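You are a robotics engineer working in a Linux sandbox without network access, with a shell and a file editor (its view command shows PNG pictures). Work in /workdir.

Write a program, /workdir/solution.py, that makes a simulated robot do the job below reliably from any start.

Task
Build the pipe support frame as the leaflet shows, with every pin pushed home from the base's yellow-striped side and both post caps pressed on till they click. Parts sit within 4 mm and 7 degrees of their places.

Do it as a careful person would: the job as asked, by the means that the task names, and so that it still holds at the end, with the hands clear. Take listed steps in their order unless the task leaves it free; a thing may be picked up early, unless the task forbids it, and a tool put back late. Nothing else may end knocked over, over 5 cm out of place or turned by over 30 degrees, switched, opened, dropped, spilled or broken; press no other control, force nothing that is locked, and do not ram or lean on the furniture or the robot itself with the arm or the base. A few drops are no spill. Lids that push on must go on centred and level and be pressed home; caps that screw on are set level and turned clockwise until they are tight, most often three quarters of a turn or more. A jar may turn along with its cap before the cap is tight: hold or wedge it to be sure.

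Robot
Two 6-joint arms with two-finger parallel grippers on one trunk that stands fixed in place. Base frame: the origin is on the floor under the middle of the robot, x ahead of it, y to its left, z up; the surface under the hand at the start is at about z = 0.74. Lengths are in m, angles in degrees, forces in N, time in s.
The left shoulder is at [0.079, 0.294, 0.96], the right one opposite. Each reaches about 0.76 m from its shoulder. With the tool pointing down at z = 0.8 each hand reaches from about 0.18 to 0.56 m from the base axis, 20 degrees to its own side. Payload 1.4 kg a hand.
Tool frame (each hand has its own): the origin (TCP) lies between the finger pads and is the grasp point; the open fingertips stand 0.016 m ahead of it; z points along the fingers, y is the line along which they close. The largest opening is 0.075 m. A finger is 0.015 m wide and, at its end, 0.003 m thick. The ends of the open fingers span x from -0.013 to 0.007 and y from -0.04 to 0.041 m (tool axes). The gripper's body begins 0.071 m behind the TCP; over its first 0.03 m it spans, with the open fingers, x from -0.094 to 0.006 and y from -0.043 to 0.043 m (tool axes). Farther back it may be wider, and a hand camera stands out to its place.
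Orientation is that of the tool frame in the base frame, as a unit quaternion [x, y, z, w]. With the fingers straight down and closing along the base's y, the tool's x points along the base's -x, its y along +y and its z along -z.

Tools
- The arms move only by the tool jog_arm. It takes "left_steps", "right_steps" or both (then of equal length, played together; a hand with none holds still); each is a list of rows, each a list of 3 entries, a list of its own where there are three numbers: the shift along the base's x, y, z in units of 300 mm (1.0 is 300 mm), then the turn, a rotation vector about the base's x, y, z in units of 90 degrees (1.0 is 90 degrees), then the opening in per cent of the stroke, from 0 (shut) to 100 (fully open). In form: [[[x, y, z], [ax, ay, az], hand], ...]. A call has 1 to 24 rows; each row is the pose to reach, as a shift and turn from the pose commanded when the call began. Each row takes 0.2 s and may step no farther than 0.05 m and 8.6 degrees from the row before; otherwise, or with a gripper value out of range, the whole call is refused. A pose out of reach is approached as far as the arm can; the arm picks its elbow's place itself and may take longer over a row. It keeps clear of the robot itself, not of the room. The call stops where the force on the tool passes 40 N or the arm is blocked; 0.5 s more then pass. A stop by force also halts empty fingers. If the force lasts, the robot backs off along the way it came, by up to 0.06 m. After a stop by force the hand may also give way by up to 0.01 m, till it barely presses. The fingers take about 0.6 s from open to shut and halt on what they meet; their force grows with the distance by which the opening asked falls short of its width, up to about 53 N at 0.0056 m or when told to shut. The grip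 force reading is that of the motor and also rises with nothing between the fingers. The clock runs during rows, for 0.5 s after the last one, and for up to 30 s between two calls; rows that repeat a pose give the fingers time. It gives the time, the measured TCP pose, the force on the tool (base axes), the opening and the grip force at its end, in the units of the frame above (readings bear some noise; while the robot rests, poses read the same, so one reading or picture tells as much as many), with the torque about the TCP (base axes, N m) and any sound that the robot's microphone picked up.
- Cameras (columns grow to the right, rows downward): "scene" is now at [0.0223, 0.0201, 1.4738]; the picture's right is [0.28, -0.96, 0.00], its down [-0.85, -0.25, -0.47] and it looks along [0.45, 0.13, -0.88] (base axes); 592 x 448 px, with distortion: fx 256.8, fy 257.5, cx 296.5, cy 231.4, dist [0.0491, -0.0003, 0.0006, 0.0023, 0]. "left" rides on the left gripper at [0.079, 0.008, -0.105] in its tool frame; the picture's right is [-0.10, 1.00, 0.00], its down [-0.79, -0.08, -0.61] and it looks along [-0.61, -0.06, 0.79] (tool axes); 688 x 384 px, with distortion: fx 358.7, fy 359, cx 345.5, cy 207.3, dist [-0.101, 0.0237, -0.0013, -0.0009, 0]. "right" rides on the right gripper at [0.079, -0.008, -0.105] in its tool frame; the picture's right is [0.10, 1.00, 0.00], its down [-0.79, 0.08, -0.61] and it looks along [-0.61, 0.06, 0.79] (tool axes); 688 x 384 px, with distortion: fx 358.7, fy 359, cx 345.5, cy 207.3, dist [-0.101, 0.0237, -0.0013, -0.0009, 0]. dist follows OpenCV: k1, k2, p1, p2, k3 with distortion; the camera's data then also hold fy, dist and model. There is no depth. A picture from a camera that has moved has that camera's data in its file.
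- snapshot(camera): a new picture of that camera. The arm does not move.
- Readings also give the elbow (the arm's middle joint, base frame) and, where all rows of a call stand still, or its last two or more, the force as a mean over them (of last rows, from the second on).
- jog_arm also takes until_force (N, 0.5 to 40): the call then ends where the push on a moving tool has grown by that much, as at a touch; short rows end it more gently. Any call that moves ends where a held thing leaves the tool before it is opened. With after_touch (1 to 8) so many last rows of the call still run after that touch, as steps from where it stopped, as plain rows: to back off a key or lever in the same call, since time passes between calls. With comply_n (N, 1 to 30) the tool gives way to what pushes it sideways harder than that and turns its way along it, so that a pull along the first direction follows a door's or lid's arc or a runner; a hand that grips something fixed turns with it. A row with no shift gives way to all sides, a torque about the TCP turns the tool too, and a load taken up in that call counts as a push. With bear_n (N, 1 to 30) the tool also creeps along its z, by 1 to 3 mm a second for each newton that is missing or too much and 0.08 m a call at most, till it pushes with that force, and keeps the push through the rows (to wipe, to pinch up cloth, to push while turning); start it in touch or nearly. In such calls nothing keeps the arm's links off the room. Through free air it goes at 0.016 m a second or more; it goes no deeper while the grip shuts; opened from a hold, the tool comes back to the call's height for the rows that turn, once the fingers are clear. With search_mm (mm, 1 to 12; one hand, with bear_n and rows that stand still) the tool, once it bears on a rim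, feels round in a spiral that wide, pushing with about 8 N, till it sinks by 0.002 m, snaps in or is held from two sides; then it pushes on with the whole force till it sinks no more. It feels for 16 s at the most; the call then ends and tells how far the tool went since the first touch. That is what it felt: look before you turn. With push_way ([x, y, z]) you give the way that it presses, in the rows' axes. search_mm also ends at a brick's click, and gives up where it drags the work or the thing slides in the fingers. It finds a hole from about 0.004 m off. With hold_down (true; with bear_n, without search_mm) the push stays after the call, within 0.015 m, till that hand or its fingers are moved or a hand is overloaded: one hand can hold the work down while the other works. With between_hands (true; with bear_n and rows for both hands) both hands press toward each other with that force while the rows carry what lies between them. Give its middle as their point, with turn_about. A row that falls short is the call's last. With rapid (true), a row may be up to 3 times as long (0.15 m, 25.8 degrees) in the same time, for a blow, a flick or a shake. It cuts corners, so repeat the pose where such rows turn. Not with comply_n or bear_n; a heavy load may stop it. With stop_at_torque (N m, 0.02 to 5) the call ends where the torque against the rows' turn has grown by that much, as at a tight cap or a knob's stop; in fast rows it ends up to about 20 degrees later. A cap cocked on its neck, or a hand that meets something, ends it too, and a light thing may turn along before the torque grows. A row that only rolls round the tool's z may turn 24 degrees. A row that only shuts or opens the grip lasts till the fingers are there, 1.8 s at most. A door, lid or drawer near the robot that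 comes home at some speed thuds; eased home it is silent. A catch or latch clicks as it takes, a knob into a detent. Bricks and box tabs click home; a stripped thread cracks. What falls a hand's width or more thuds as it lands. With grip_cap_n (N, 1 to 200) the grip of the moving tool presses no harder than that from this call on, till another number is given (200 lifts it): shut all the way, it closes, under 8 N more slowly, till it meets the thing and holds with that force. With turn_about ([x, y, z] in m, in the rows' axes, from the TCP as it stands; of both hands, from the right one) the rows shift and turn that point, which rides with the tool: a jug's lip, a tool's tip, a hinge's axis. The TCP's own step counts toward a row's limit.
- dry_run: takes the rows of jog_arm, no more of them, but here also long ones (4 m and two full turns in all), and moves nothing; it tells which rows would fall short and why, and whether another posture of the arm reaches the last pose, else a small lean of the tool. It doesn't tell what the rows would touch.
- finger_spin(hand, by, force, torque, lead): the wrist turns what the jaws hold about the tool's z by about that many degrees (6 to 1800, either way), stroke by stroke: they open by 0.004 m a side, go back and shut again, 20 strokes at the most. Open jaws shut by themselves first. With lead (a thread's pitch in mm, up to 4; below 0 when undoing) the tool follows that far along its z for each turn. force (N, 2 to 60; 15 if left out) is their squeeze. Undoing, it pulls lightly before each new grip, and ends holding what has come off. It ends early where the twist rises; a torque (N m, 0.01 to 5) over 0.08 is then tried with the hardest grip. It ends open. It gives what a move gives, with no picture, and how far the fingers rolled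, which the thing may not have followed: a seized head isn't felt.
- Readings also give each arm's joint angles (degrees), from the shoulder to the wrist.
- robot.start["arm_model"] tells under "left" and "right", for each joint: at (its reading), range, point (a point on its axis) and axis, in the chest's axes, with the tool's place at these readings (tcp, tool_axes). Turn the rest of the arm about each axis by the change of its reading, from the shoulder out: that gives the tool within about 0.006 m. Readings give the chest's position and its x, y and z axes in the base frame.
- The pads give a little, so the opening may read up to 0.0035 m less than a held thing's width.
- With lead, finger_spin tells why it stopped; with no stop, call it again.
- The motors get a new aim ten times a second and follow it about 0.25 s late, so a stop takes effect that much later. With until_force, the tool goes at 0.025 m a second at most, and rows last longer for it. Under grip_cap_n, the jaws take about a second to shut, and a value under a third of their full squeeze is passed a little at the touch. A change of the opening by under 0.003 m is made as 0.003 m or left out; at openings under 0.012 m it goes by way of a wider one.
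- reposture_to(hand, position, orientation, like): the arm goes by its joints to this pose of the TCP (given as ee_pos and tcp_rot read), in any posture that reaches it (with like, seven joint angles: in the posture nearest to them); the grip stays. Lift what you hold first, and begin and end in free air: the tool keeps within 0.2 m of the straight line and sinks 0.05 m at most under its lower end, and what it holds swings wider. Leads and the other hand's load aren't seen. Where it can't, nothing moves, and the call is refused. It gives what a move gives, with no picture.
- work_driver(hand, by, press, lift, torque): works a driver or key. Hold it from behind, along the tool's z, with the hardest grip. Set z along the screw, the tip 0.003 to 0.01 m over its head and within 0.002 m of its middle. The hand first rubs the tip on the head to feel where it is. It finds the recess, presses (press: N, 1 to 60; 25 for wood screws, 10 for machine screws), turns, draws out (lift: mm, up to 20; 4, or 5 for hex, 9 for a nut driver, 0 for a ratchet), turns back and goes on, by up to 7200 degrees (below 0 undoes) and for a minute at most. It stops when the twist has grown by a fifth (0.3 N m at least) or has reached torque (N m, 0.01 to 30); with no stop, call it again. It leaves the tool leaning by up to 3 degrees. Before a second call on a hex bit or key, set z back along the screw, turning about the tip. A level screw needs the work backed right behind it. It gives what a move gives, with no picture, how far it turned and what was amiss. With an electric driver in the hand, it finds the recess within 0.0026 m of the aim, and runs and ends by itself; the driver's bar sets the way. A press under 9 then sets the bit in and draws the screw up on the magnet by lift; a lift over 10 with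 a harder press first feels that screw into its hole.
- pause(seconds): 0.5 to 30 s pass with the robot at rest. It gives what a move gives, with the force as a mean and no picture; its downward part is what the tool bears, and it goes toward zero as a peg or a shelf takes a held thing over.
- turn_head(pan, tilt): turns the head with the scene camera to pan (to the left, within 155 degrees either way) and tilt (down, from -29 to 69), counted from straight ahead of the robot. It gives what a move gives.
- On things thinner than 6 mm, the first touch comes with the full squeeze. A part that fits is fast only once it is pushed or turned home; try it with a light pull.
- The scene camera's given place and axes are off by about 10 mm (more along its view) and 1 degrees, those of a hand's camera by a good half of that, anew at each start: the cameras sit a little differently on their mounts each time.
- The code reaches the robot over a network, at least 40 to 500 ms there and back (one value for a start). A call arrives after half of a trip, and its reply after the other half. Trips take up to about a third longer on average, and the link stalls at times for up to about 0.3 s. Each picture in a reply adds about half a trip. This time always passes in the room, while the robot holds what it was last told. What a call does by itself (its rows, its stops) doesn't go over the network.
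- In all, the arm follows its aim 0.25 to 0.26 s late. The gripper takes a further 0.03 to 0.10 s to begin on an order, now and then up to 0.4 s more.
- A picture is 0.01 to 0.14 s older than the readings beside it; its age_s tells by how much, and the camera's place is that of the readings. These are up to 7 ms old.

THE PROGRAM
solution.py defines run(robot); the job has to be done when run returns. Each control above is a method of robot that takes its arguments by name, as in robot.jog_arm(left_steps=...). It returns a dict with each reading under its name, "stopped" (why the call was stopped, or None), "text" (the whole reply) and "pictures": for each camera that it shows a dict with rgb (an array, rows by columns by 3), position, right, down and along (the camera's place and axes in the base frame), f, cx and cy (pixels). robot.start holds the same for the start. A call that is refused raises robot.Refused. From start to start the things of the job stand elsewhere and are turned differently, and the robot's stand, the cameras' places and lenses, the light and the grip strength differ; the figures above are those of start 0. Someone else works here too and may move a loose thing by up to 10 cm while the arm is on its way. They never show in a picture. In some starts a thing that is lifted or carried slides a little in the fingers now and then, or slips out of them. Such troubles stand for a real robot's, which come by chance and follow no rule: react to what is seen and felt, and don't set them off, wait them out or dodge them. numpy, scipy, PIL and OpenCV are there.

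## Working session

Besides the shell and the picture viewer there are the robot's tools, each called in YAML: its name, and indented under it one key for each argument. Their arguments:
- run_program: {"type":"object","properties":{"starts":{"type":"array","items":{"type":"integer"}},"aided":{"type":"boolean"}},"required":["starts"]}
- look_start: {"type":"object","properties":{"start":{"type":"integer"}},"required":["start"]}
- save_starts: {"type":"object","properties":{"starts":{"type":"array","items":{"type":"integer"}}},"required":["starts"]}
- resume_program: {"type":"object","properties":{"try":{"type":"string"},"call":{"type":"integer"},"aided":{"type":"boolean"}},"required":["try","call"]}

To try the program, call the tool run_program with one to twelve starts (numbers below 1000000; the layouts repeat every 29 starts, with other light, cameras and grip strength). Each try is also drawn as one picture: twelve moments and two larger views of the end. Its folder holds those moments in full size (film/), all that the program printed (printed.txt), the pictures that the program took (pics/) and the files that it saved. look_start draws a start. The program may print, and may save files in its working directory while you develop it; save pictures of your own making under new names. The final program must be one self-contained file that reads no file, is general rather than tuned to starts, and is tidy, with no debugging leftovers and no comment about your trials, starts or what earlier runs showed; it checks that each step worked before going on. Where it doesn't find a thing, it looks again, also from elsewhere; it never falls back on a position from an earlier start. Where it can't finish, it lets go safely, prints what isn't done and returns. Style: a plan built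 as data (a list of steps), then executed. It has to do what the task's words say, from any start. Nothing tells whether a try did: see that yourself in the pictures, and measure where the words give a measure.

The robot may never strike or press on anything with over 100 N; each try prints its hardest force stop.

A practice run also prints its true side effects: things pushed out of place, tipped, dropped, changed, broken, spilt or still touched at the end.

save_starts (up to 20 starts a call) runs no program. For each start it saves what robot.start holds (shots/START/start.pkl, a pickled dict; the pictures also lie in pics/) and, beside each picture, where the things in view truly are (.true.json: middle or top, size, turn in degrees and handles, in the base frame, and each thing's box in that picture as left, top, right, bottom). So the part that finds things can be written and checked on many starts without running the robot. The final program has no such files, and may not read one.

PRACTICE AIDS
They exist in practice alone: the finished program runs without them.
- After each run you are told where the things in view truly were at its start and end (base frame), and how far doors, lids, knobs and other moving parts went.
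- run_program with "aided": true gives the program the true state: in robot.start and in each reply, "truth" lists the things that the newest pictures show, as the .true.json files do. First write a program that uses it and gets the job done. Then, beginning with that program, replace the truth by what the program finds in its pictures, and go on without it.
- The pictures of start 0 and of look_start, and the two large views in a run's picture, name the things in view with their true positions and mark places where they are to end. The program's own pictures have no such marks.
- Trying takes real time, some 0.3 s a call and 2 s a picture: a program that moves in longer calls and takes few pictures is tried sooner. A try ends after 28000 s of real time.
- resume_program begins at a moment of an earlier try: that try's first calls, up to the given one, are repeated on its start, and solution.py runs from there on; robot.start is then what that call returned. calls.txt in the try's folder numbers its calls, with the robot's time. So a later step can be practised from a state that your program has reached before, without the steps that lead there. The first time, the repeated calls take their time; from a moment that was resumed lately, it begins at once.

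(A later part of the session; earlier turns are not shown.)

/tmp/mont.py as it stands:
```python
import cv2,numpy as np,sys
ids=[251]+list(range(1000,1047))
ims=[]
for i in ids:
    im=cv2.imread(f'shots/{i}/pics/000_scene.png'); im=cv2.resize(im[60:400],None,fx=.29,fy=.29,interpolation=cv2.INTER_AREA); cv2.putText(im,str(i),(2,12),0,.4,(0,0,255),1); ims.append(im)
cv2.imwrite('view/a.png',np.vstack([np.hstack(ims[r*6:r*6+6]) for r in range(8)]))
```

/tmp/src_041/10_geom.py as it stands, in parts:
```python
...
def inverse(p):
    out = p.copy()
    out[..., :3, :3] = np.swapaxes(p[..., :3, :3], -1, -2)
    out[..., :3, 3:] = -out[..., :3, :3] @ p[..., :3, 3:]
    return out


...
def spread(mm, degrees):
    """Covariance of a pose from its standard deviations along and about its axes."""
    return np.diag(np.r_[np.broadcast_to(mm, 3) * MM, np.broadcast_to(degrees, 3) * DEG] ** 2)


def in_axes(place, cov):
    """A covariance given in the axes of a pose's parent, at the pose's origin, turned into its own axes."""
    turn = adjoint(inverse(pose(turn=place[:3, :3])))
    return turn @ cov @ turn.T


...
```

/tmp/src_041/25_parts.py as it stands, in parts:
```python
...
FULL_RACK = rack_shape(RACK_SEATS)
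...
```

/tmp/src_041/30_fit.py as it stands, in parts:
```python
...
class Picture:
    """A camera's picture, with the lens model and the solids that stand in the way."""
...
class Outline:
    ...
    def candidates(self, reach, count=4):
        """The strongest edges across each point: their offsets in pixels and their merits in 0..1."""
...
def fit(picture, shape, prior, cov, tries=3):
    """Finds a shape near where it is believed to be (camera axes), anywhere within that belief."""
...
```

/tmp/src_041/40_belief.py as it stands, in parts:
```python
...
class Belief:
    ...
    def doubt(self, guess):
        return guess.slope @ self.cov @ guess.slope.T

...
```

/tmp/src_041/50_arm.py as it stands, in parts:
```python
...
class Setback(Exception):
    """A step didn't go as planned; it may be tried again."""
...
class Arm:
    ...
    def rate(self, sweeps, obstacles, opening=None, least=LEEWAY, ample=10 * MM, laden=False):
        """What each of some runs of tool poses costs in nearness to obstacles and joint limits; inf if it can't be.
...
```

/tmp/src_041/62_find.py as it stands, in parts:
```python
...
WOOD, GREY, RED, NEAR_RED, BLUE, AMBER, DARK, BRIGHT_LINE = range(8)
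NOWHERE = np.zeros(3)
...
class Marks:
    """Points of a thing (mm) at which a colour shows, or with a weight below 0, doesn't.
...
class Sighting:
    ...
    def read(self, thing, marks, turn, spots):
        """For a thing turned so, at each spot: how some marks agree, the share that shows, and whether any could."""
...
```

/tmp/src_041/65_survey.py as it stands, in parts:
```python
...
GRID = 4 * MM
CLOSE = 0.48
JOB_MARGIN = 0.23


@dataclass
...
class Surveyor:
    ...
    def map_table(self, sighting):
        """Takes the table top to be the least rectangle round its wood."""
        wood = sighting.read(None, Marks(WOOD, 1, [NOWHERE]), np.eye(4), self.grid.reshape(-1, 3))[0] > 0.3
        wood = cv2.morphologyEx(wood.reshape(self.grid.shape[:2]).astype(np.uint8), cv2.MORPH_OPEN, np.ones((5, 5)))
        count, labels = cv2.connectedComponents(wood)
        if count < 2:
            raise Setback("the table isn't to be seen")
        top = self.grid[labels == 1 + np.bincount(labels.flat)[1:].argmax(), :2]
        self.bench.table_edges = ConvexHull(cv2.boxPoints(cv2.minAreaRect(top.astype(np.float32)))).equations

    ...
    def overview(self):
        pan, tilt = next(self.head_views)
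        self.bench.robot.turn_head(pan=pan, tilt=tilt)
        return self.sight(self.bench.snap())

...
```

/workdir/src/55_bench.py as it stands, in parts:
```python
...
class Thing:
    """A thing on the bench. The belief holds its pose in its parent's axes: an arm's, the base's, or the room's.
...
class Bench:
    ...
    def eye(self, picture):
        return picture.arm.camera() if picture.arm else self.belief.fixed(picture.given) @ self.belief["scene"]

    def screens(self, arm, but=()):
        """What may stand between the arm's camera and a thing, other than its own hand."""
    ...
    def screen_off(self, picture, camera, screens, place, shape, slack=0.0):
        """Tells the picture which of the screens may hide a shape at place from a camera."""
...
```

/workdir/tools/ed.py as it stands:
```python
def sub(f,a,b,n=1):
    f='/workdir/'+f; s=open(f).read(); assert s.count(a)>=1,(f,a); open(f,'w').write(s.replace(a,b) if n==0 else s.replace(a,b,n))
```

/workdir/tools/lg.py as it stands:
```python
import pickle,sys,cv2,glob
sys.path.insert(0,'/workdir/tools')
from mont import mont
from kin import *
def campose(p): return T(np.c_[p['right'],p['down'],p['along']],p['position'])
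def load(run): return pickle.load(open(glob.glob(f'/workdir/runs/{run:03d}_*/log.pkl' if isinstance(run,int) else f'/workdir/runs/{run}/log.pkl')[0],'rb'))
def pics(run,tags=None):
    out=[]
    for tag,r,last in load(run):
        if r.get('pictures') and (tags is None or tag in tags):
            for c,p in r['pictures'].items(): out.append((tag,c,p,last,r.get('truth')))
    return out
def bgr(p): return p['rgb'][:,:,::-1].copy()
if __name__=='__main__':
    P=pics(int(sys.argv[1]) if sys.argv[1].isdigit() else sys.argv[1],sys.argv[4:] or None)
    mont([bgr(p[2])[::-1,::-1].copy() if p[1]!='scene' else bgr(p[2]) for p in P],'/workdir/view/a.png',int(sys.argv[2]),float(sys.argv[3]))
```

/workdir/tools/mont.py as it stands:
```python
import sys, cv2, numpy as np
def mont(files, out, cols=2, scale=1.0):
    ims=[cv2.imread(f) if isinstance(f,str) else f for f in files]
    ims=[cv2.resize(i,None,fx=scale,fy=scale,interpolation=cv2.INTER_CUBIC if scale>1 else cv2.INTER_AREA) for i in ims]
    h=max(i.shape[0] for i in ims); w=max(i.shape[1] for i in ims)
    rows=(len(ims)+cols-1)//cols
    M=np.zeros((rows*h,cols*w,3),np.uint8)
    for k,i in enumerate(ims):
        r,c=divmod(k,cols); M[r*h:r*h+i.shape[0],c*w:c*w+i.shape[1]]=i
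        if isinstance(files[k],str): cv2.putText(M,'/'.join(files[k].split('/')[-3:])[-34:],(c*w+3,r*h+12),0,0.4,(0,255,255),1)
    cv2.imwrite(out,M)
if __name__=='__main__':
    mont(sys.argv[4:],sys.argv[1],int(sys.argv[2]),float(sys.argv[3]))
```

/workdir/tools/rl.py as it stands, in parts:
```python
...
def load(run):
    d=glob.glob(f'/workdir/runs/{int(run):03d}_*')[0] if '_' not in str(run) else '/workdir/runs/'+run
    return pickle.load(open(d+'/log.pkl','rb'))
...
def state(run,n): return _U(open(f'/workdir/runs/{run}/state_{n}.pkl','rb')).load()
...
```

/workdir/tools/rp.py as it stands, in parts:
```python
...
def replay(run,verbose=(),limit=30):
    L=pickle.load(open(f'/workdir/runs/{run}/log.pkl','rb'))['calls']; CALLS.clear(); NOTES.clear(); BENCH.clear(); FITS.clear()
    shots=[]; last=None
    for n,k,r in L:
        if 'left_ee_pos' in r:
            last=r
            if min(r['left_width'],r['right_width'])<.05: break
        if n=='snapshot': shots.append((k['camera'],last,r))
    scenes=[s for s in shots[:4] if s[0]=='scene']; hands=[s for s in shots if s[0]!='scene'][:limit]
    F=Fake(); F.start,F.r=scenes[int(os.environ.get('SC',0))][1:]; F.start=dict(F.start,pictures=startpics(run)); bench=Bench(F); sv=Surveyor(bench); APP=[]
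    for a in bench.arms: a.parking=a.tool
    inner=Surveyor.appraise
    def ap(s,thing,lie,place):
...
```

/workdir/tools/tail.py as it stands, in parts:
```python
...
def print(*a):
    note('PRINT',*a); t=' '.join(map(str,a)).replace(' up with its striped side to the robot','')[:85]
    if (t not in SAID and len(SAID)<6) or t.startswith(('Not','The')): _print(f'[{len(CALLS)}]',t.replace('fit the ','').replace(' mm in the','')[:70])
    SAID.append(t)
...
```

```bash
cd /workdir; cat src/55_bench.py src/85_plan.py; cat tools/dv tools/tail.py
```

```text
# ---------------------------------------------------------------- the bench: things, arms and cameras

FIT_FLOOR = spread(0.3, 0.1)
MOUNT_DOUBT = spread((5, 4, 6), 0.6)
SUPPORT = {"base": 0.5, "post": 0.5, "bar": 0.5, "pin": 0.5, "cradle": 0.55, "cap": 0.5, "rack": 0.4, "holder": 0.4,
           "leaflet": 0.5}


def size_of(cov):
    """How far off, in m, a point some 2 cm from a pose's origin may be."""
    return np.sqrt(np.diag(cov) @ [1, 1, 1, 4e-4, 4e-4, 4e-4] / 3)


class Thing:
    """A thing on the bench. The belief holds its pose in its parent's axes: an arm's, the base's, or the room's.

    Its credit is 1 once it has been seen from close by, and falls below 0 when it is missed.
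    """

    def __init__(self, kind):
        self.kind, self.shape, self.parent, self.credit = kind, SHAPES[kind], None, 0
        self.tried = []

    @property
    def loose(self):
        return self.parent is None and self.kind in GRIPS


class Bench:
    def __init__(self, robot):
        self.robot, self.belief, self.rng = robot, Belief(), np.random.default_rng(0)
        self.things, self.keep_out, self.caution, self.clicked = [], [], 1.6, False
        self.arms = [Arm(self, "left", 1), Arm(self, "right", -1)]
        carriers = {"scene": None, **{arm.name: arm for arm in self.arms}}
        self.lenses = {name: Picture(robot.start["pictures"][name], arm) for name, arm in carriers.items()}
        self.table_edges = None
        self.belief.set("scene", np.eye(4), spread((6, 6, 11), 0.9))
        for arm in self.arms:
            arm.take_in(robot.start)
            arm.command = arm.joints
            near_enough = Fit(arm.reading, np.diag([1 / 0.007 ** 2] * 3 + [0] * 3))
            self.belief.learn(arm.guess(), near_enough, FIT_FLOOR)

    def other(self, arm):
        return self.arms[arm is self.arms[0]]

    def of_kind(self, kind):
        return [thing for thing in self.things if thing.kind == kind]

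    def guess(self, thing):
        if isinstance(thing, Arm):
            return thing.guess()
        return self.guess(thing.parent) @ self.belief[thing] if thing.parent else self.belief[thing]

    def place(self, thing):
        if isinstance(thing, Arm):
            return thing.tool
        return self.place(thing.parent) @ self.belief.means[thing] if thing.parent else self.belief.means[thing]

    def put(self, thing, parent, place, cov):
        """From now on the thing stands at place in its parent's axes."""
        for arm in self.arms:
            arm.load = thing if arm is parent else None if arm.load is thing else arm.load
        thing.parent = parent
        self.belief.set(thing, place, cov)
        if thing not in self.things:
            self.things.append(thing)
        return thing

    def lose(self, thing):
        """Forgets a thing that is no longer where it was."""
        self.put(thing, None, np.eye(4), spread(0, 0))
        self.things.remove(thing)

    def bodies(self, things):
        return [(self.place(thing), thing.shape.bulk) for thing in things]

    def obstacles(self, arm=None, but=(), more=(), arms=True):
        """All that the arm has to keep clear of, but for some things, and with more bodies."""
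        bodies = self.bodies(thing for thing in self.things if thing not in but and not (arm and thing.parent is arm))
        others = self.other(arm).bodies() if arm and arms else []
        return Obstacles([(np.eye(4), ROOM), *self.keep_out, *bodies, *others, *more])

    def table_room(self, points):
        """How far inside the job's part of the table top some points lie."""
        return -(points[..., :2] @ self.table_edges[:, :2].T + self.table_edges[:, 2]).max(axis=-1)

    def gap_to_fixtures(self, thing, places):
        """The least room between a thing at some places and all that is not to be moved."""
        fixtures = self.bodies(other for other in self.things if not (other.parent or other.loose or other is thing))
        return Obstacles(self.keep_out + fixtures).room([(places.reshape(-1, 4, 4), thing.shape.skin, 0)]).min()

    def loose_in(self, bodies):
        """The loose parts that lie in or close by some boxes."""
        obstacles = Obstacles(bodies)
        return [part for part in self.things
                if part.loose and obstacles.room([(self.place(part)[None], part.shape.skin, 0)])[0] < 0.012]

    def jog(self, paths, touching=False):
        """Leads arms through equally long runs of postures. Unless they are touching, their trims follow their lag."""
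        count = len(next(iter(paths.values())))
        for first in range(0, count, 22):
            pieces = {arm: path[first:first + 22] for arm, path in paths.items()}
            reply = self.robot.jog_arm(**{arm.name + "_steps": arm.rows(piece) for arm, piece in pieces.items()})
            self.clicked |= any(sound in str(reply.get("heard")) for sound in ("snap", "click"))
            for arm in self.arms:
                arm.take_in(reply)
            for arm, piece in pieces.items():
                arm.command = piece[-1] + arm.trim
                if reply["stopped"] or any(key.startswith(arm.name + " hand out of reach") for key in reply):
                    arm.take_in(self.robot.pause(seconds=0.5))
                    arm.command, arm.trim = arm.joints, np.zeros(6)
                elif first + 22 >= count and not touching:
                    way = unit((arm.readings(arm.command)[0] - arm.reading)[:3, 3])
                    arm.take_up_lag(free=arm.push(reply, way) < HELD_UP)
            if reply["stopped"]:
                raise Setback(reply["stopped"])
        return reply

    # ------------------------------------------------------------ seeing

    def snap(self, arm=None):
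        """A picture by a hand's camera, or by the scene camera."""
        name = arm.name if arm else "scene"
        picture = self.lenses[name] = Picture(self.robot.snapshot(camera=name)["pictures"][name], arm)
        return picture

    def eye(self, picture):
        return picture.arm.camera() if picture.arm else self.belief.fixed(picture.given) @ self.belief["scene"]

    def screens(self, arm, but=()):
        """What may stand between the arm's camera and a thing, other than its own hand."""
        found = [(self.place(thing), thing.shape.solids, 0.8 * MM) for thing in self.things if thing not in but]
        for other in self.arms:
            if other is not arm:
                limbs = other.bodies()[1:]
                found.append((other.tool, hand_solids(round(other.width)), 3 * MM))
                found += [(place, [Solid(list(itertools.product(*bulk[0])))], 0) for place, bulk in limbs]
        return found + [(np.eye(4), [STAND], 3 * MM)]

    def screen_off(self, picture, camera, screens, place, shape, slack=0.0):
        """Tells the picture which of the screens may hide a shape at place from a camera."""
        back = inverse(camera)
        picture.blockers = []
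        if picture.arm:
            hand = inverse(self.belief.means[picture.arm, "camera"])
            picture.blockers.append((hand, hand_solids(round(picture.arm.width)), 1.2 * MM))
        target = apply(back @ place, shape.skin)
        seen = picture.project(target)
        low, high, far = seen.min(axis=0) - 8 - slack, seen.max(axis=0) + 8 + slack, target[:, 2].max()
        for where, solids, margin in screens:
            corners = apply(back @ where, np.vstack([solid.corners for solid in solids]))
            pixels = picture.project(corners)
            if corners[:, 2].min() < far and corners[:, 2].max() > 0 and (
                    corners[:, 2].min() < 0.02 or ((pixels.max(axis=0) > low) & (pixels.min(axis=0) < high)).all()):
                picture.blockers.append((back @ where, solids, margin))

    def match(self, picture, thing, slack=0):
        """Fits a thing in a picture; slack is the covariance of a move that it may have made."""
        eye = self.eye(picture)
        guess = eye.inverse() @ self.guess(thing)
        self.screen_off(picture, eye.mean, self.screens(picture.arm, [thing]), self.place(thing), thing.shape, 40)
        return fit(picture, thing.shape, guess.mean, self.belief.doubt(guess) + FIT_FLOOR + slack)

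    def measure(self, picture, thing):
        """Refines a thing's pose from a picture. Gives None if too little of it shows, else whether it is there."""
        found = self.match(picture, thing)
        if found.points < 12 + 15 * found.freedom:
            return None
        if found.support < SUPPORT[thing.kind] or found.worth < SUPPORT[thing.kind] - 0.04 or found.surprise > 30:
            return False
        self.belief.learn(self.eye(picture).inverse() @ self.guess(thing), found, FIT_FLOOR)
        return True

    def follow(self, pictures, thing, slack):
        """Looks whether a thing has made a move of covariance slack, and takes that over. Gives whether it has."""
        means, start = self.belief.means, self.belief.means[thing]
        back = start @ inverse(self.place(thing))
        options = [back @ self.eye(picture).mean @ self.match(picture, thing, slack).place for picture in pictures]
        scores = []
        for option in (start, *options):
            means[thing] = option
            fits = [self.match(picture, thing, slack / 100) for picture in pictures]
            scores.append(np.mean([found.support * found.points / (found.points + 10) for found in fits]))
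        best = int(np.argmax(scores[1:]))
        moved = scores[1 + best] > max(scores[0] + 0.08, SUPPORT[thing.kind] - 0.05)
        means[thing] = options[best] if moved else start
        if moved:
            self.belief.loosen(thing, slack / 10)
        return moved

    def measure_hand(self, arm, pictures):
        """Learns how the camera sits on the hand, from the two pictures in which the fingers show best."""
        fits = []
        for picture in pictures:
            picture.blockers = []
            fits.append(fit(picture, hand_shape(round(arm.width)), inverse(MOUNTS[arm.name]), MOUNT_DOUBT, 4))
        for found in sorted(fits, key=lambda found: found.support)[-2:]:
            if found.support > 0.6:
                self.belief.learn(self.belief[arm, "camera"].inverse(), found, spread((0.7, 0.3, 1.2), 0.3))

    def look(self, arm, thing, slack, landmarks=()):
        """Takes a picture and measures a thing that may have moved by slack; gives whether it was seen."""
        picture = self.snap(arm)
        for landmark in landmarks:
            self.measure(picture, landmark)
        self.follow([picture], thing, slack)
        if self.measure(picture, thing):
            return True
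        self.belief.loosen(thing, slack / 10)
        return bool(self.measure(picture, thing))

    def viewpoints(self, arm, point, distances, more=()):
        """Tool poses, free to take, from which the arm's camera has a point in the part that the fingers leave open."""
        mount = self.belief.means[arm, "camera"]
        yaws = np.arange(-100, 101, 25) - 25 * arm.side + self.rng.uniform(-12, 12)
        tools = np.array([pose(point) @ tool_turn(yaw, pitch) @ pose(-apply(mount, unit([0, -0.22, 1]) * distance))
                          for yaw in yaws for pitch in (-15, 0, 15, 30, 45) for distance in distances])
        obstacles, margin = self.obstacles(arm, more=more), self.caution * 0.018
        cost = sum(arm.rate(tools[:, None], obstacles, opening, margin, 2 * margin) for opening in (STROKE, 20))
        joints = arm.solve(tools)
        return tools[np.isfinite(cost) & (np.abs(joints[:, 5]) < 100) & (joints[:, 2] > STRETCHED + 4)]

    def best_view(self, arm, point, things, wanted, more=(), unlike=()):
        """The tool pose, unlike some, from which a look at the things leaves least doubt about the wanted guesses."""
        tools = self.viewpoints(arm, point, (0.17, 0.23, 0.31), more)
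        tools = tools[[all(gap(tool, other)[1] > 20 for other in unlike) for tool in tools]] if len(tools) else tools
        tools = tools[self.rng.permutation(len(tools))[:36]]
        picture, mount = self.lenses[arm.name], self.belief.means[arm, "camera"]
        guesses = [self.guess(thing) for thing in things]
        screens = [self.screens(arm, [thing]) for thing in things]
        here, best = arm.joints, (np.inf, None)
        for tool, joints in zip(tools, arm.solve(tools)):
            arm.joints = joints
            eye = arm.camera().inverse()
            arm.joints = here
            slopes, noises = [], []
            for thing, guess, screen in zip(things, guesses, screens):
                self.screen_off(picture, tool @ mount, screen, guess.mean, thing.shape)
                outline = Outline(picture, thing.shape, (eye @ guess).mean)
                if len(outline.at) >= 20:
                    jacobian = outline.jacobian()
                    slopes.append((eye @ guess).slope)
                    noises.append(np.linalg.inv((jacobian.T * outline.weight) @ jacobian + np.eye(6)) + FIT_FLOOR)
            if slopes:
                left = [self.belief.doubt_after(guess, np.vstack(slopes), block_diag(*noises)) for guess in wanted]
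                score = max(map(size_of, left)) * (1 + 0.3 * np.linalg.norm((joints - here) * LEVERS))
                best = min(best, (score, tool), key=lambda pair: pair[0])
        return best[1]


# ---------------------------------------------------------------- the plan

@dataclass
class Step:
    name: str
    action: object
    recovery: tuple     # what is done before each new try
    tries: int = 8


def make_plan(builder, surveyor):
    afresh = builder.let_go, surveyor.look_round
    return [Step("find the parts", surveyor.first_look, ()),
            Step("calibrate the arms", surveyor.calibrate, (builder.let_go, surveyor.first_look)),
            Step("look at each part from close by", surveyor.look_closer, afresh),
            Step("set the base up with its striped side to the robot", builder.set_up_base, afresh),
            *(Step(f"fit the {slot.name}", partial(builder.mount, slot), (*afresh, builder.set_up_base))
              for slot in builder.slots),
            *(Step(f"check the {slot.name}", partial(builder.mount, slot), afresh)
              for kind in ("pin", "cradle") for slot in builder.slots if slot.kind == kind),
            Step("clear the hands", builder.let_go, ())]


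def attempt(step, setbacks):
    """Carries a step out, starting afresh after each setback; gives whether it is done."""
    for count in range(step.tries):
        try:
            for action in (*(step.recovery if count else ()), step.action):
                action()
            return True
        except setbacks as why:
            print(f"{step.name}: {why}")
    return False


def run(robot):
    bench = Bench(robot)
    plan, setbacks = make_plan(Builder(bench, leaflet_slots()), Surveyor(bench)), (Setback, robot.Refused)
    for index, step in enumerate(plan):
        if not attempt(step, setbacks):
            attempt(plan[-1], setbacks)
            print("Not done: " + "; ".join(step.name for step in plan[index:]))
            return
    print("The frame is built.")
#!/bin/bash
cd /workdir; tools/build.sh tools/tail.py tools/svlog.py tools/svrep.py "$@"; tools/py -c "compile(open('solution.py').read(),'s','exec')"


# ---- development only
import pickle, time, traceback, zlib
np.set_printoptions(precision=2, suppress=True, linewidth=200)
KIND={'frame base':'base','frame post':'post','frame crossbar':'bar','frame pin':'pin','pipe cradle':'cradle','post cap':'cap'}
CALLS=[]; NOTES=[]; FITS=[]; BENCH=[]; EYES={}
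def note(*a): NOTES.append(f'[{len(CALLS)}] '+' '.join(str(x) for x in a))
class Logged:
    def __init__(s,robot): s.robot=robot; s.start=robot.start; s.Refused=robot.Refused
    def __getattr__(s,name):
        def call(**kw):
            r=getattr(s.robot,name)(**kw); CALLS.append((name,kw,r))
            extra=[l for l in r['text'].split('\n') if any(w in l for w in ('heard','stopped','reach','thud','left the'))and not l.startswith('stops so far')]
            if extra: note('!!',extra)
            if name=='snapshot' and 'truth' in r and BENCH: compare(r['truth'])
            return r
        return call
def true_pose(t):
    k=KIND[t['name']]; h={'pin':0,'base':.0285,'post':.095,'bar':.015,'cradle':.015,'cap':.0115}[k]
    P=pose(t['centre'])@spin(EZ,t['yaw'])
    if k=='pin': return P@spin(EZ,90)@spin(EY,t['tilt']-90)
    return P@spin(EX,t['tilt'])@shift(z=-h)
MID={'pin':0,'base':.0285,'post':.095,'bar':.015,'cradle':.015,'cap':.0115}
LAST={}
def compare(T):
    b=BENCH[0]
    for arm in b.arms:
        if arm.load:
            P=b.place(arm.load)@shift(z=MID[arm.load.kind]); c=[t for t in T if KIND.get(t['name'])==arm.load.kind]
            if c:
                t=min(c,key=lambda t:np.linalg.norm(t['centre']-P[:3,3]))
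                ax=P[:3,0 if arm.load.kind=='pin' else 2]
                note('     truth-belief',arm.load.kind,((t['centre']-P[:3,3])/MM).round(0),'tilt',t['tilt'],round(np.degrees(np.arccos(ax[2])),1),'yaw',t['yaw'],round(heading(P)-90*(arm.load.kind=='pin'),1))
def mmdeg(s): return np.r_[s[:3]/MM,s[3:]/DEG].round(1)
_match=Bench.match
def match(self,picture,thing,slack=0):
    eye=self.eye(picture); prior=(eye.inverse()@self.guess(thing)).mean
    f=_match(self,picture,thing,slack); EYES[picture.call]=eye.mean
    if f.points>=12:
        FITS.append(dict(call=picture.call,kind=thing.kind,prior=prior,place=f.place,support=f.support,points=f.points,surprise=f.surprise,wide=np.ndim(slack)>0,held=isinstance(thing.parent,Arm),eye=picture.arm and picture.arm.name,blockers=[(p,[x.corners for x in so],m) for p,so,m in picture.blockers]))
        if not np.ndim(slack): note('   fit',picture.call+1,picture.arm and picture.arm.name,thing.kind,'held' if isinstance(thing.parent,Arm) else '',f'n{f.points} sup {f.support:.2f} sur {f.surprise:.1f} fr {f.freedom:.1f}'+(' FEW' if f.points<12+15*f.freedom else ''),mmdeg(step_between(prior,f.place)))
    return f
Bench.match=match
_snap=Bench.snap
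def snap(self,arm=None):
    p=_snap(self,arm); p.call=len(CALLS)-1; return p
Bench.snap=snap
_follow=Bench.follow
def follow(self,pictures,thing,slack):
    a=self.belief.means[thing]; m=_follow(self,pictures,thing,slack)
    if m: note('  MOVED',thing.kind,mmdeg(step_between(a,self.belief.means[thing])))
    return m
Bench.follow=follow
def traced(cls,name,show=lambda *a:'',after=None):
    old=getattr(cls,name)
    def new(self,*a,**k):
        if show: note(name,show(self,*a))
        r=old(self,*a,**k)
        if after: note(' ',name,'->',after(self,r,*a))
        return r
    setattr(cls,name,new)
xyz=lambda g:g[:3,3].round(3).tolist()
traced(Arm,'travel',lambda s,g,*a:f'{s.name} {xyz(g)}')
traced(Arm,'probe',None,lambda s,r,g,w,*a:f'short {r/MM:.1f} side {(np.cross((g-s.tool)[:3,3],w)/MM).round(1)}')
traced(Arm,'lean',None,lambda s,r,t,p,f:f'{np.linalg.norm(f):.0f} N read {r[s.name+"_wrist_force"]} off {mmdeg(step_between(t,s.tool))}')
traced(Handler,'take',lambda s,g:f'{g.arm.name} {g.part.kind} cost {g.cost:.1f} hold {g.hold} {(GRIPS[g.part.kind].holds[g.hold]@pose(PAD))[:3,3]*1000} lean {np.degrees(np.arccos(-GRIPS[g.part.kind].holds[g.hold][2,2])):.0f} twin {g.twin} cant {g.cant} way {g.way}')
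traced(Handler,'drag_out',lambda s,p:p.kind,lambda s,r,p:f'{r} {xyz(s.bench.place(p))}')
traced(Handler,'set_down',lambda s,a,p:f'{a.load.kind} {xyz(p)}')
traced(Builder,'mount',lambda s,sl:'======== '+sl.name)
traced(Builder,'inspect',None,lambda s,r,sl,*a:f'{sl.name} {r and np.round(r,1)}')
traced(Builder,'doubts_at_mouth',None,lambda s,r,*a:np.round(np.array(r)/MM,2))
traced(Builder,'ease',None,lambda s,r,p:f'{xyz(p)} {heading(p):.0f} {r:.1f}')
traced(Mover,'haul',lambda s,h:f'======== {xyz(h.path[0])} {heading(h.path[0]):.0f} to {xyz(h.path[-1])} {heading(h.path[-1]):.0f}',lambda s,r,h:f'{xyz(s.bench.place(s.base))} {heading(s.bench.place(s.base)):.1f}')
traced(Mover,'felt',None,lambda s,r,h:r.round(3).tolist())
_print=print
SAID=[]
def print(*a):
    note('PRINT',*a); t=' '.join(map(str,a)).replace(' up with its striped side to the robot','')[:85]
    if (t not in SAID and len(SAID)<6) or t.startswith(('Not','The')): _print(f'[{len(CALLS)}]',t.replace('fit the ','').replace(' mm in the','')[:70])
    SAID.append(t)
_init=Bench.__init__
def init(self,robot): _init(self,robot); BENCH.append(self)
Bench.__init__=init
def dump():
    for n,k,r in CALLS:
        for p in r.get('pictures',{}).values():
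            if n!='snapshot': p.pop('rgb',None)
    pickle.dump(dict(calls=CALLS,fits=FITS,eyes=EYES),open('log.pkl','wb')); open('notes.txt','w').write('\n'.join(NOTES)+'\n')
_run=run
def run(robot):
    t0=time.process_time()
    try: _run(Logged(robot))
    except Exception: note(traceback.format_exc()); _print(traceback.format_exc()[-600:])
    finally: _print('cpu',round(time.process_time()-t0),'calls',len(CALLS)); dump()
BUILDER=[]; DUMPS=[0]
_binit=Builder.__init__
def binit(self,*a): _binit(self,*a); BUILDER.append(self)
Builder.__init__=binit
class _P(pickle.Pickler):
    def persistent_id(s,o):
        if isinstance(o,Shape): return ([k for k,v in SHAPES.items() if v is o]+[None])[0] and 'S:'+[k for k,v in SHAPES.items() if v is o][0]
        if isinstance(o,Logged): return 'robot'
        if isinstance(o,type) and o.__name__ in globals() and globals()[o.__name__] is o and o.__module__==Arm.__module__: return 'C:'+o.__name__
        if type(o).__name__=='function' and o.__name__=='<lambda>': return 'lambda'
_sinit=Setback.__init__
def sinit(self,*a):
    Exception.__init__(self,*a)
    if DUMPS[0]<20 and BUILDER:
        import sys
        DUMPS[0]+=1; loc={k:v for k,v in sys._getframe(1).f_locals.items() if not callable(v) and type(v).__name__!='generator'}
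        try: _P(open(f'state_{len(CALLS)}.pkl','wb')).dump((BUILDER[0],loc))
        except Exception as e: note('dump failed',e)
Setback.__init__=sinit
_sg=Arm.set_grip
def sg(self,opening,touching=False):
    _sg(self,opening,touching)
    if opening==0 and touching: note('  pinch',self.name,round(self.width,1))
Arm.set_grip=sg
```

```bash
cd /workdir; cat > /tmp/a.py <<'E'
exec(open('tools/rl.py').read())
L=load('042_start372')
S=[r for n,kw,r in L['calls'] if n=='snapshot']
class Fake:
    def __init__(s,r): s.start=r; s.r=r
    def turn_head(s,**k): pass
    def snapshot(s,camera): return s.r
import dev
old=dev.fit
for k in range(3):
    r=S[k]; F=Fake(r); i=[c[2] is r for c in L['calls']].index(True)
    st=dict([c[2] for c in L['calls'][:i] if 'left_ee_pos' in c[2]][-1]); st['pictures']={n:r['pictures']['scene'] for n in('scene','left','right')}
    F.start=st
    b,loc=state('042_start372',6)
    bench=b.bench; bench.robot=F; bench.things=[]
    sv=Surveyor(bench)
    s=sv.overview(); print('cast',sv.casts[None]*100)
    th=Thing('rack')
    for lie,places in sv.candidates(s,th):
        for place in places:
            camera=s.camera; picture=s.picture
            sight = place[:3, 3] - camera[:3, 3]
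            cov = lie.doubt(3 * lie.stride) + block_diag(np.outer(sight, sight) / 80 ** 2, spread(0, (0.7, 0.7, 0))[3:, 3:])
            bench.screen_off(picture, camera, bench.screens(picture.arm, [th]), place, th.shape, 20)
            f=fit(picture, FULL_RACK, inverse(camera) @ place, in_axes(place, cov))
            print(k,(place[:3,3]*1000).round(), 'sup %.2f n %d'%(f.support,f.points), np.round(s.rate(th,camera@f.place),2).tolist(), np.round(s.rate(th,place),2).tolist(), ((camera@f.place)[:3,3]*1000).round())
    if k==0:
        m=s.maps
        im=np.vstack([np.hstack([m[a][220:350,130:480] for a in p]) for p in ((RED,GREY),(WOOD,BRIGHT_LINE))])
        im=np.vstack([cv2.cvtColor(((im+1)*127).astype(np.uint8),cv2.COLOR_GRAY2BGR),np.hstack([r['pictures']['scene']['rgb'][220:350,130:480,::-1]]*2)])
        cv2.imwrite('view/a.png',cv2.resize(im,None,fx=2,fy=2,interpolation=cv2.INTER_NEAREST))
E
tools/py /tmp/a.py; grep -n "FULL_RACK\|RACK_SEATS" src/*.py; tools/n 042_start372 0 20 all | head -30
```

```text
cast [-1.1  0.   2.8]
0 [316. 288. 740.] sup 0.72 n 853 [1.0, 1.0] [1.0, 1.0] [315. 287. 747.]
0 [324. 288. 740.] sup 0.72 n 852 [1.0, 1.0] [0.99, 1.0] [315. 287. 747.]
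0 [308. 288. 740.] sup 0.72 n 853 [1.0, 1.0] [0.81, 1.0] [315. 287. 747.]
0 [324. 296. 740.] sup 0.72 n 851 [1.0, 1.0] [0.76, 1.0] [315. 287. 747.]
0 [304. 288. 740.] sup 0.68 n 855 [1.0, 1.0] [0.6, 1.0] [313. 286. 750.]
0 [316. 236. 740.] sup 0.48 n 852 [0.52, 1.0] [0.52, 1.0] [316. 235. 747.]
cast [-1.1  0.   2.8]
1 [320. 288. 740.] sup 0.72 n 853 [1.0, 1.0] [1.0, 1.0] [317. 285. 747.]
1 [328. 288. 740.] sup 0.73 n 854 [1.0, 1.0] [0.9, 1.0] [317. 285. 747.]
1 [312. 288. 740.] sup 0.72 n 853 [1.0, 1.0] [0.87, 1.0] [316. 284. 748.]
1 [308. 288. 740.] sup 0.72 n 853 [1.0, 1.0] [0.8, 1.0] [317. 285. 747.]
1 [332. 292. 740.] sup 0.73 n 853 [1.0, 1.0] [0.65, 1.0] [317. 284. 747.]
1 [328. 280. 740.] sup 0.73 n 850 [1.0, 1.0] [0.53, 1.0] [317. 284. 748.]
cast [-1.1  0.   2.8]
2 [316. 292. 740.] sup 0.74 n 855 [1.0, 1.0] [1.0, 1.0] [316. 291. 744.]
2 [324. 296. 740.] sup 0.74 n 855 [1.0, 1.0] [0.99, 1.0] [316. 291. 744.]
2 [324. 288. 740.] sup 0.74 n 855 [1.0, 1.0] [0.93, 1.0] [316. 291. 745.]
2 [308. 292. 740.] sup 0.74 n 856 [1.0, 1.0] [0.81, 1.0] [316. 291. 744.]
2 [304. 292. 740.] sup 0.59 n 855 [1.0, 1.0] [0.62, 1.0] [315. 292. 742.]
2 [316. 344. 740.] sup 0.48 n 857 [0.52, 1.0] [0.52, 1.0] [315. 343. 745.]
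src/25_parts.py:16:RACK_SEATS = [shift(0, y * MM, 0.023) for y in (-52, 0, 52)]
src/25_parts.py:176:FULL_RACK = rack_shape(RACK_SEATS)
src/65_survey.py:99:            seats = [self.bench.place(rack) @ seat for rack in self.bench.of_kind("rack") for seat in RACK_SEATS]
src/65_survey.py:120:        shape = FULL_RACK if thing.kind == "rack" else thing.shape
[6]   search 6 rack new FOUND c1 [0.316, 0.28, 0.74] y3 t0 n852 sup 0.72 sur 3 col 1.00 sh 1.00 ok | [0.32, 0.284, 0.74] y-3 t0 n852 sup 0.72 sur 7 col 1.00 sh 1.00 ok
[6]   search 6 pin new FOUND c0 [0.315, 0.234, 0.763] y1 t0 n212 sup 0.79 sur 1 col 0.98 sh 1.00 ok | [0.313, 0.338, 0.763] y1 t0 n214 sup 0.80 sur 1 col 0.95 sh 1.00 ok
[6]   search 6 pin new FOUND c0 [0.312, 0.338, 0.763] y1 t0 n213 sup 0.80 sur 1 col 0.95 sh 1.00 ok | [0.313, 0.286, 0.763] y1 t0 n211 sup 0.77 sur 1 col 0.97 sh 1.00 ok
[6]   search 6 pin new FOUND c0 [0.313, 0.287, 0.763] y1 t0 n211 sup 0.77 sur 1 col 0.97 sh 1.00 ok
[6]   search 6 leaflet new FOUND c1 [0.528, -0.016, 0.74] y-3 t20 n240 sup 0.80 sur 10 col 0.95 sh 1.00 ok | [0.52, -0.016, 0.74] y-6 t20 n240 sup 0.80 sur 12 col 0.95 sh
[6]   search 6 base new FOUND c0 [0.344, -0.08, 0.74] y180 t0 n323 sup 0.80 sur 5 col 0.99 sh 0.96 ok | [0.344, -0.08, 0.74] y-175 t0 n323 sup 0.80 sur 5 col 0.99 sh 0.96
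[6]   search 6 bar new none [0.403, -0.226, 0.76] y160 t90 n293 sup 0.50 sur 7 col 0.73 sh 0.95 no | [0.397, -0.221, 0.76] y152 t90 n292 sup 0.51 sur 5 col 0.63 sh 0.94 n
[6]   search 6 post new FOUND c0 [0.576, 0.348, 0.74] y52 t0 n336 sup 0.73 sur 0 col 0.77 sh 1.00 ok | [0.38, -0.188, 0.74] y78 t0 n267 sup 0.78 sur 3 col 0.69 sh 1.00 ok
[6]   search 6 post new FOUND c0 [0.38, -0.188, 0.74] y78 t0 n267 sup 0.78 sur 3 col 0.69 sh 1.00 ok | [0.38, -0.196, 0.74] y65 t0 n267 sup 0.77 sur 6 col 0.69 sh 1.00 ok
[6]   search 6 holder new FOUND c0 [0.456, 0.224, 0.74] y-3 t0 n216 sup 0.59 sur 9 col 0.69 sh 1.00 ok | [0.44, 0.224, 0.74] y0 t0 n218 sup 0.60 sur 14 col 0.61 sh 1.00 o
[6]   search 6 holder new none [0.432, -0.24, 0.74] y-3 t0 n119 sup 0.54 sur 4 col 0.23 sh 0.50 no | [0.768, 0.264, 0.74] y-3 t0 n135 sup 0.28 sur 7 col 0.35 sh 0.74 no
[6]   search 6 cradle new FOUND c0 [0.384, 0.06, 0.74] y15 t0 n174 sup 0.81 sur 1 col 1.00 sh 1.00 ok | [0.32, -0.172, 0.74] y0 t0 n215 sup 0.78 sur 3 col 1.00 sh 1.00 ok
[6]   search 6 cradle new FOUND c0 [0.32, -0.176, 0.74] y0 t0 n215 sup 0.78 sur 2 col 1.00 sh 1.00 ok | [0.32, -0.176, 0.74] y165 t0 n215 sup 0.77 sur 3 col 1.00 sh 1.00 
[6]   search 6 cap new FOUND c0 [0.344, 0.152, 0.74] y0 t0 n129 sup 0.94 sur 2 col 0.88 sh 1.00 ok | [0.344, 0.152, 0.74] y75 t0 n129 sup 0.94 sur 3 col 0.88 sh 1.00 ok
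[6]   search 6 cap new FOUND c0 [0.216, -0.212, 0.74] y0 t0 n129 sup 0.86 sur 4 col 0.72 sh 0.90 ok | [0.232, 0.304, 0.74] y75 t0 n104 sup 0.84 sur 2 col 0.60 sh 1.00 ok
[6]   search 6 pin new none [0.28, -0.24, 0.769] y110 t30 n220 sup 0.48 sur 7 col 0.34 sh 1.00 no | [0.288, -0.248, 0.759] y120 t15 n220 sup 0.48 sur 13 col 0.29 sh 1.00 
[6] PRINT find the parts: a rack isn't to be seen
[8]   search 8 pin new none [0.312, 0.28, 0.769] y10 t30 n72 sup 0.83 sur 7 col 0.70 sh 0.00 no | [0.26, 0.3, 0.756] y120 t20 n185 sup 0.62 sur 10 col 0.45 sh 0.00 no
[8]   search 8 bar new FOUND c0 [0.204, 0.196, 0.74] y76 t0 n216 sup 0.87 sur 8 col 0.92 sh 0.59 ok | [0.82, 0.416, 0.74] y92 t0 n452 sup 0.40 sur 18 col 0.48 sh 1.00 no
[8]   search 8 bar new none [0.821, 0.34, 0.76] y104 t90 n289 sup 0.35 sur 4 col 0.72 sh 0.79 no | [0.82, 0.388, 0.74] y92 t0 n452 sup 0.40 sur 18 col 0.58 sh 0.92 no
[8]   search 8 holder new none [0.764, 0.496, 0.74] y-3 t0 n180 sup 0.30 sur 7 col 0.27 sh 0.92 no | [0.772, 0.26, 0.74] y-3 t0 n141 sup 0.21 sur 8 col 0.35 sh 0.83 no
[8]   search 8 pin new none [0.32, 0.284, 0.756] y20 t20 n133 sup 0.76 sur 8 col 0.88 sh 0.00 no | [0.296, 0.256, 0.756] y-40 t20 n225 sup 0.46 sur 22 col -0.50 sh 0.00 n
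[8] PRINT find the parts: a rack isn't to be seen
[10]   search 10 pin new none [0.312, 0.34, 0.769] y-30 t30 n107 sup 0.85 sur 2 col 0.98 sh 0.00 no | [0.32, 0.24, 0.769] y-20 t30 n40 sup 0.88 sur 4 col 0.92 sh 0.00 no
[10]   search 10 bar new none [0.836, 0.356, 0.74] y104 t0 n362 sup 0.36 sur 6 col 0.65 sh 0.74 no | [0.838, 0.479, 0.76] y40 t90 n253 sup 0.16 sur 6 col 0.66 sh 1.00 no
[10]   search 10 holder new none [0.764, 0.288, 0.74] y-3 t0 n179 sup 0.22 sur 14 col 0.31 sh 0.89 no | [0.76, 0.504, 0.74] y-3 t0 n185 sup 0.25 sur 15 col 0.22 sh 0.95 n
[10]   search 10 pin new none [0.312, 0.34, 0.769] y-30 t30 n107 sup 0.85 sur 2 col 0.98 sh 0.00 no | [0.32, 0.24, 0.769] y-20 t30 n40 sup 0.88 sur 4 col 0.92 sh 0.00 no
[10] PRINT find the parts: a rack isn't to be seen
[12]   search 12 pin new none [0.292, -0.248, 0.759] y130 t15 n222 sup 0.47 sur 21 col 0.19 sh 1.00 no | [0.292, -0.248, 0.769] y130 t30 n224 sup 0.52 sur 12 col -0.02 sh
[12]   search 12 bar new none [0.813, 0.348, 0.76] y104 t90 n290 sup 0.38 sur 2 col 0.69 sh 0.73 no | [0.816, 0.392, 0.74] y92 t0 n452 sup 0.40 sur 18 col 0.61 sh 0.92 no<string>:15: DeprecationWarning: Pickle, copy, and deepcopy support will be removed from itertools in Python 3.14.
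```

```bash
cd /workdir; cat > /tmp/a.py <<'E'
exec(open('tools/rl.py').read())
L=load('042_start372')
S=[r for n,kw,r in L['calls'] if n=='snapshot']
class Fake:
    def __init__(s,r): s.start=r; s.r=r
    def turn_head(s,**k): pass
    def snapshot(s,camera): return s.r
ims=[]
for k in range(3):
    r=S[k]; F=Fake(r)
    b,loc=state('042_start372',6)
    bench=b.bench; bench.robot=F; bench.things=[]
    print(bench.table_edges.round(2).tolist())
    sv=Surveyor(bench)
    s=sv.overview()
    wood = s.read(None, Marks(WOOD, 1, [NOWHERE]), np.eye(4), sv.grid.reshape(-1, 3))[0] > 0.3
    wood = cv2.morphologyEx(wood.reshape(sv.grid.shape[:2]).astype(np.uint8), cv2.MORPH_OPEN, np.ones((5, 5)))
    count, labels = cv2.connectedComponents(wood)
    print(np.bincount(labels.flat))
    ims.append(cv2.applyColorMap((labels*50%255).astype(np.uint8),cv2.COLORMAP_JET)[::-1,::-1])
cv2.imwrite('view/a.png',cv2.resize(np.vstack(ims),None,fx=1.5,fy=1.5,interpolation=cv2.INTER_NEAREST))
E
tools/py /tmp/a.py
```

```text
[[-0.0, -1.0, -0.22], [1.0, -0.0, -0.81], [-1.0, 0.0, 0.2], [-0.0, 1.0, -0.8], [0.0, 1.0, -0.48]]
[40271  8636 23818    25    25    25   400]
[[-0.0, -1.0, -0.22], [1.0, -0.0, -0.81], [-1.0, 0.0, 0.2], [-0.0, 1.0, -0.8], [0.0, 1.0, -0.48]]
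[40431  8574    30 23716    44    25    25    24   331]
[[-0.0, -1.0, -0.22], [1.0, -0.0, -0.81], [-1.0, 0.0, 0.2], [-0.0, 1.0, -0.8], [0.0, 1.0, -0.48]]
[40837  8636 23318    35    25   349]<string>:15: DeprecationWarning: Pickle, copy, and deepcopy support will be removed from itertools in Python 3.14.
```

View /workdir/view/a.png

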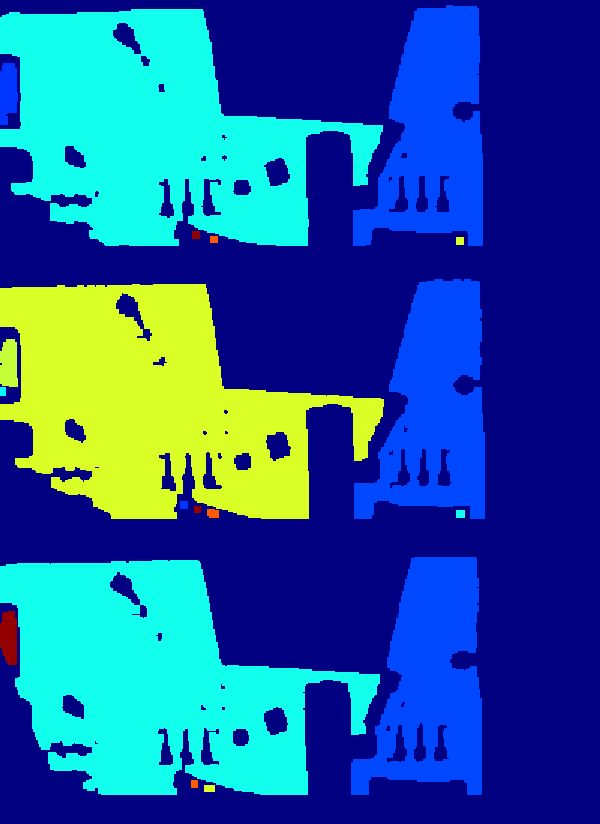

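```bash
cd /workdir; cat > /tmp/e.py <<'E'
import sys; sys.path.insert(0,'tools')
from ed import sub
sub('src/65_survey.py','''        """Takes the table top to be the least rectangle round its wood."""''','''        """Takes the table top to be the least rectangle round its wood, which the things on it may cut into patches."""''')
sub('src/65_survey.py','''        count, labels = cv2.connectedComponents(wood)
        if count < 2:
            raise Setback("the table isn't to be seen")
        top = self.grid[labels == 1 + np.bincount(labels.flat)[1:].argmax(), :2]
''','''        patches = cv2.connectedComponents(wood)[1]
        wood &= np.bincount(patches.flat)[patches] > LEAST_PATCH / GRID ** 2
        if not wood.any():
            raise Setback("the table isn't to be seen")
        groups = wood * cv2.connectedComponents(cv2.dilate(wood, np.ones((int(WIDEST_CUT / GRID),) * 2)))[1]
        top = self.grid[groups == 1 + np.bincount(groups.flat)[1:].argmax(), :2]
''')
sub('src/65_survey.py','''JOB_MARGIN = 0.23
''','''JOB_MARGIN = 0.23
LEAST_PATCH, WIDEST_CUT = 0.01, 0.14
''')
E
tools/py /tmp/e.py; tools/build.sh; cat > /tmp/a.py <<'E'
exec(open('tools/rl.py').read())
import os
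class Fake:
    def __init__(s,r): s.start=r; s.r=r
    def turn_head(s,**k): pass
    def snapshot(s,camera): return s.r
rows=[]
import json
from PIL import Image
for d in sorted(glob.glob('runs/0[234]*_start*')):
    P=sorted(glob.glob(d+'/pics/0[01]*_scene.png'))
    if len(P)<2: continue
    def pic(p):
        j=json.load(open(p[:-3]+'json')); j['rgb']=np.array(Image.open(p).convert('RGB')); return j
    if not rows: print(json.load(open(P[1][:-3]+'json')).keys())
    break
E
tools/py /tmp/a.py; du -sh runs; ls runs/*/log.pkl | wc -l; sed -n 1,60p src/30_fit.py
```

```text
dict_keys(['position', 'right', 'down', 'along', 'f', 'cx', 'cy', 'fy', 'dist', 'model', 'age_s'])
21G	runs
126


# ---------------------------------------------------------------- fitting shapes to pictures

class Picture:
    """A camera's picture, with the lens model and the solids that stand in the way."""

    def __init__(self, data, arm=None):
        self.arm = arm
        self.rgb = np.ascontiguousarray(data["rgb"])
        self.smooth = cv2.GaussianBlur(self.rgb.astype(np.float32), (0, 0), 0.6)
        self.size = np.array(self.rgb.shape[1::-1])
        self.focal = np.array([data["f"], data.get("fy", data["f"])])
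        self.centre = np.array([data["cx"], data["cy"]]) - 0.5
        self.dist = np.array(data.get("dist", np.zeros(5)), float)
        axes = np.column_stack([data["right"], data["down"], data["along"]])
        self.given = pose(data["position"], Rotation.from_matrix(axes).as_matrix())
        self.blockers = []

    def project(self, points):
        depth = np.maximum(points[..., 2], 1e-3)
        x, y = points[..., 0] / depth, points[..., 1] / depth
        k1, k2, p1, p2, k3 = self.dist
        r2 = np.minimum(x * x + y * y, 4.0)
        radial = 1 + r2 * (k1 + r2 * (k2 + r2 * k3))
        return np.stack([x * radial + 2 * p1 * x * y + p2 * (r2 + 2 * x * x),
                         y * radial + 2 * p2 * x * y + p1 * (r2 + 2 * y * y)], axis=-1) * self.focal + self.centre

    def rays(self, pixels):
        matrix = np.array([[self.focal[0], 0, self.centre[0]], [0, self.focal[1], self.centre[1]], [0, 0, 1]])
        flat = cv2.undistortPoints(np.asarray(pixels, float).reshape(-1, 1, 2), matrix, self.dist)[:, 0]
        return np.column_stack([flat, np.ones(len(flat))])

    def shows(self, points, border=4):
        """Which points (camera axes) lie in the picture with nothing known in front of them."""
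        pixels = self.project(points)
        keep = (points[:, 2] > 0.02) & (pixels > border).all(1) & (pixels < self.size - 1 - border).all(1)
        for place, solids, margin in self.blockers:
            back = inverse(place)
            local = apply(back, points)
            for solid in solids:
                keep[keep] = ~solid.hides(back[:3, 3], local[keep], margin)
        return keep

    def sample(self, pixels, image=None):
        image = self.smooth if image is None else image
        pixels = pixels.astype(np.float32)
        return cv2.remap(image, pixels[..., 0], pixels[..., 1], cv2.INTER_LINEAR, borderMode=cv2.BORDER_REPLICATE)


class Outline:
    """The edges of a shape as they would show in a picture with the shape at `place` (camera axes)."""

    def __init__(self, picture, shape, place):
        at, tangent, out, cue, trust, edge = shape.seen_from(inverse(place)[:3, 3])
        keep = picture.shows(apply(place, at))
        self.share = keep.mean() if len(keep) else 0.0
        self.picture, self.place = picture, place
        self.at, self.cue, self.trust, self.edge = at[keep], cue[keep], trust[keep], edge[keep]
        self.pixels = self.pixels_at(place)
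```

```bash
cd /workdir; df -h . | tail -1; cat > /tmp/a.py <<'E'
exec(open('tools/rl.py').read())
import json,re
from PIL import Image
def pic(p):
    j=json.load(open(p[:-3]+'json')); j['rgb']=np.array(Image.open(p).convert('RGB')); return j
b,loc=state('042_start372',6); bench=b.bench; bench.things=[]
rows={}
for d in sorted(glob.glob('runs/0[234]*_start*')):
    P=sorted(glob.glob(d+'/pics/0[01]*_scene.png'))
    if len(P)<2 or not glob.glob(d+'/pics/000_left.png'): continue
    bench.lenses={n:Picture(pic(d+f'/pics/000_{n}.png'),a) for n,a in(('scene',None),('left',bench.arms[0]),('right',bench.arms[1]))}
    sv=Surveyor(bench); s=sv.sight(Picture(pic(P[1])))
    try: sv.map_table(s)
    except Setback as e: print(d,e); continue
    E=bench.table_edges; st=int(d.split('start')[1])
    # edge positions
    f=lambda v:(lambda e:-e[2]/ (e[:2]@v))(E[np.argmax(E[:,:2]@v)])
    rows.setdefault(st%29,[]).append((st,round(-f(np.array([-1,0]))*1000),round(f(np.array([1,0]))*1000),round(-f(np.array([0,-1]))*1000)))
for k in sorted(rows): print(k,' '.join('%d:%d,%d,%d'%r for r in rows[k]))
E
tools/py /tmp/a.py 2>&1 | cut -c1-170
```

```text
/dev/vda        252G   23G   59G  28% /
<string>:15: DeprecationWarning: Pickle, copy, and deepcopy support will be removed from itertools in Python 3.14.
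0 174:193,842,-389 203:196,848,-384 1044:196,848,-376 290:196,848,-364 348:192,839,-374 377:204,848,-400
1 1016:196,848,-524 320:196,848,-536 349:200,848,-560
2 321:196,848,-536 350:196,848,-528
3 177:196,848,-556 206:196,828,-544 322:196,844,-556 351:196,848,-560
4 323:196,848,-460 352:196,848,-436
5 150:196,832,-448 208:196,812,-440 353:196,848,-416
6 151:196,848,-536 325:196,848,-568 354:196,848,-576
7 326:228,848,-480 355:228,848,-516
8 153:196,820,-476 1052:196,848,-492 356:196,836,-480
9 1053:196,840,-420 357:195,846,-450
10 329:196,848,-524 358:196,848,-532
11 330:196,848,-436 359:196,848,-456
12 215:196,848,-500 331:196,848,-488 360:200,848,-484
13 216:196,848,-392 1057:196,848,-384 361:196,848,-392
14 333:280,848,-540 362:268,848,-548
15 189:208,848,-556 218:196,848,-556 334:196,848,-544 363:196,848,-552
16 219:208,848,-540 364:196,848,-552
17 220:195,845,-382 365:196,848,-404
18 221:236,848,-504 337:239,845,-498 366:240,848,-504
19 222:196,848,-452 251:204,848,-440 1005:196,848,-460 280:196,848,-456 367:196,848,-448
20 223:196,836,-476 1006:196,837,-476 368:204,848,-504
21 253:196,848,-376 282:200,848,-384 1007:196,848,-380 369:196,848,-388
22 254:196,848,-496 370:200,848,-496
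23 255:196,828,-468 371:204,848,-496
24 256:196,848,-496 372:196,832,-488
25 228:200,848,-496 373:196,844,-504
26 258:196,848,-444 287:196,848,-460 316:200,848,-448 374:196,848,-480
27 259:232,848,-400 375:224,848,-388
28 231:196,848,-476 376:196,848,-500
```

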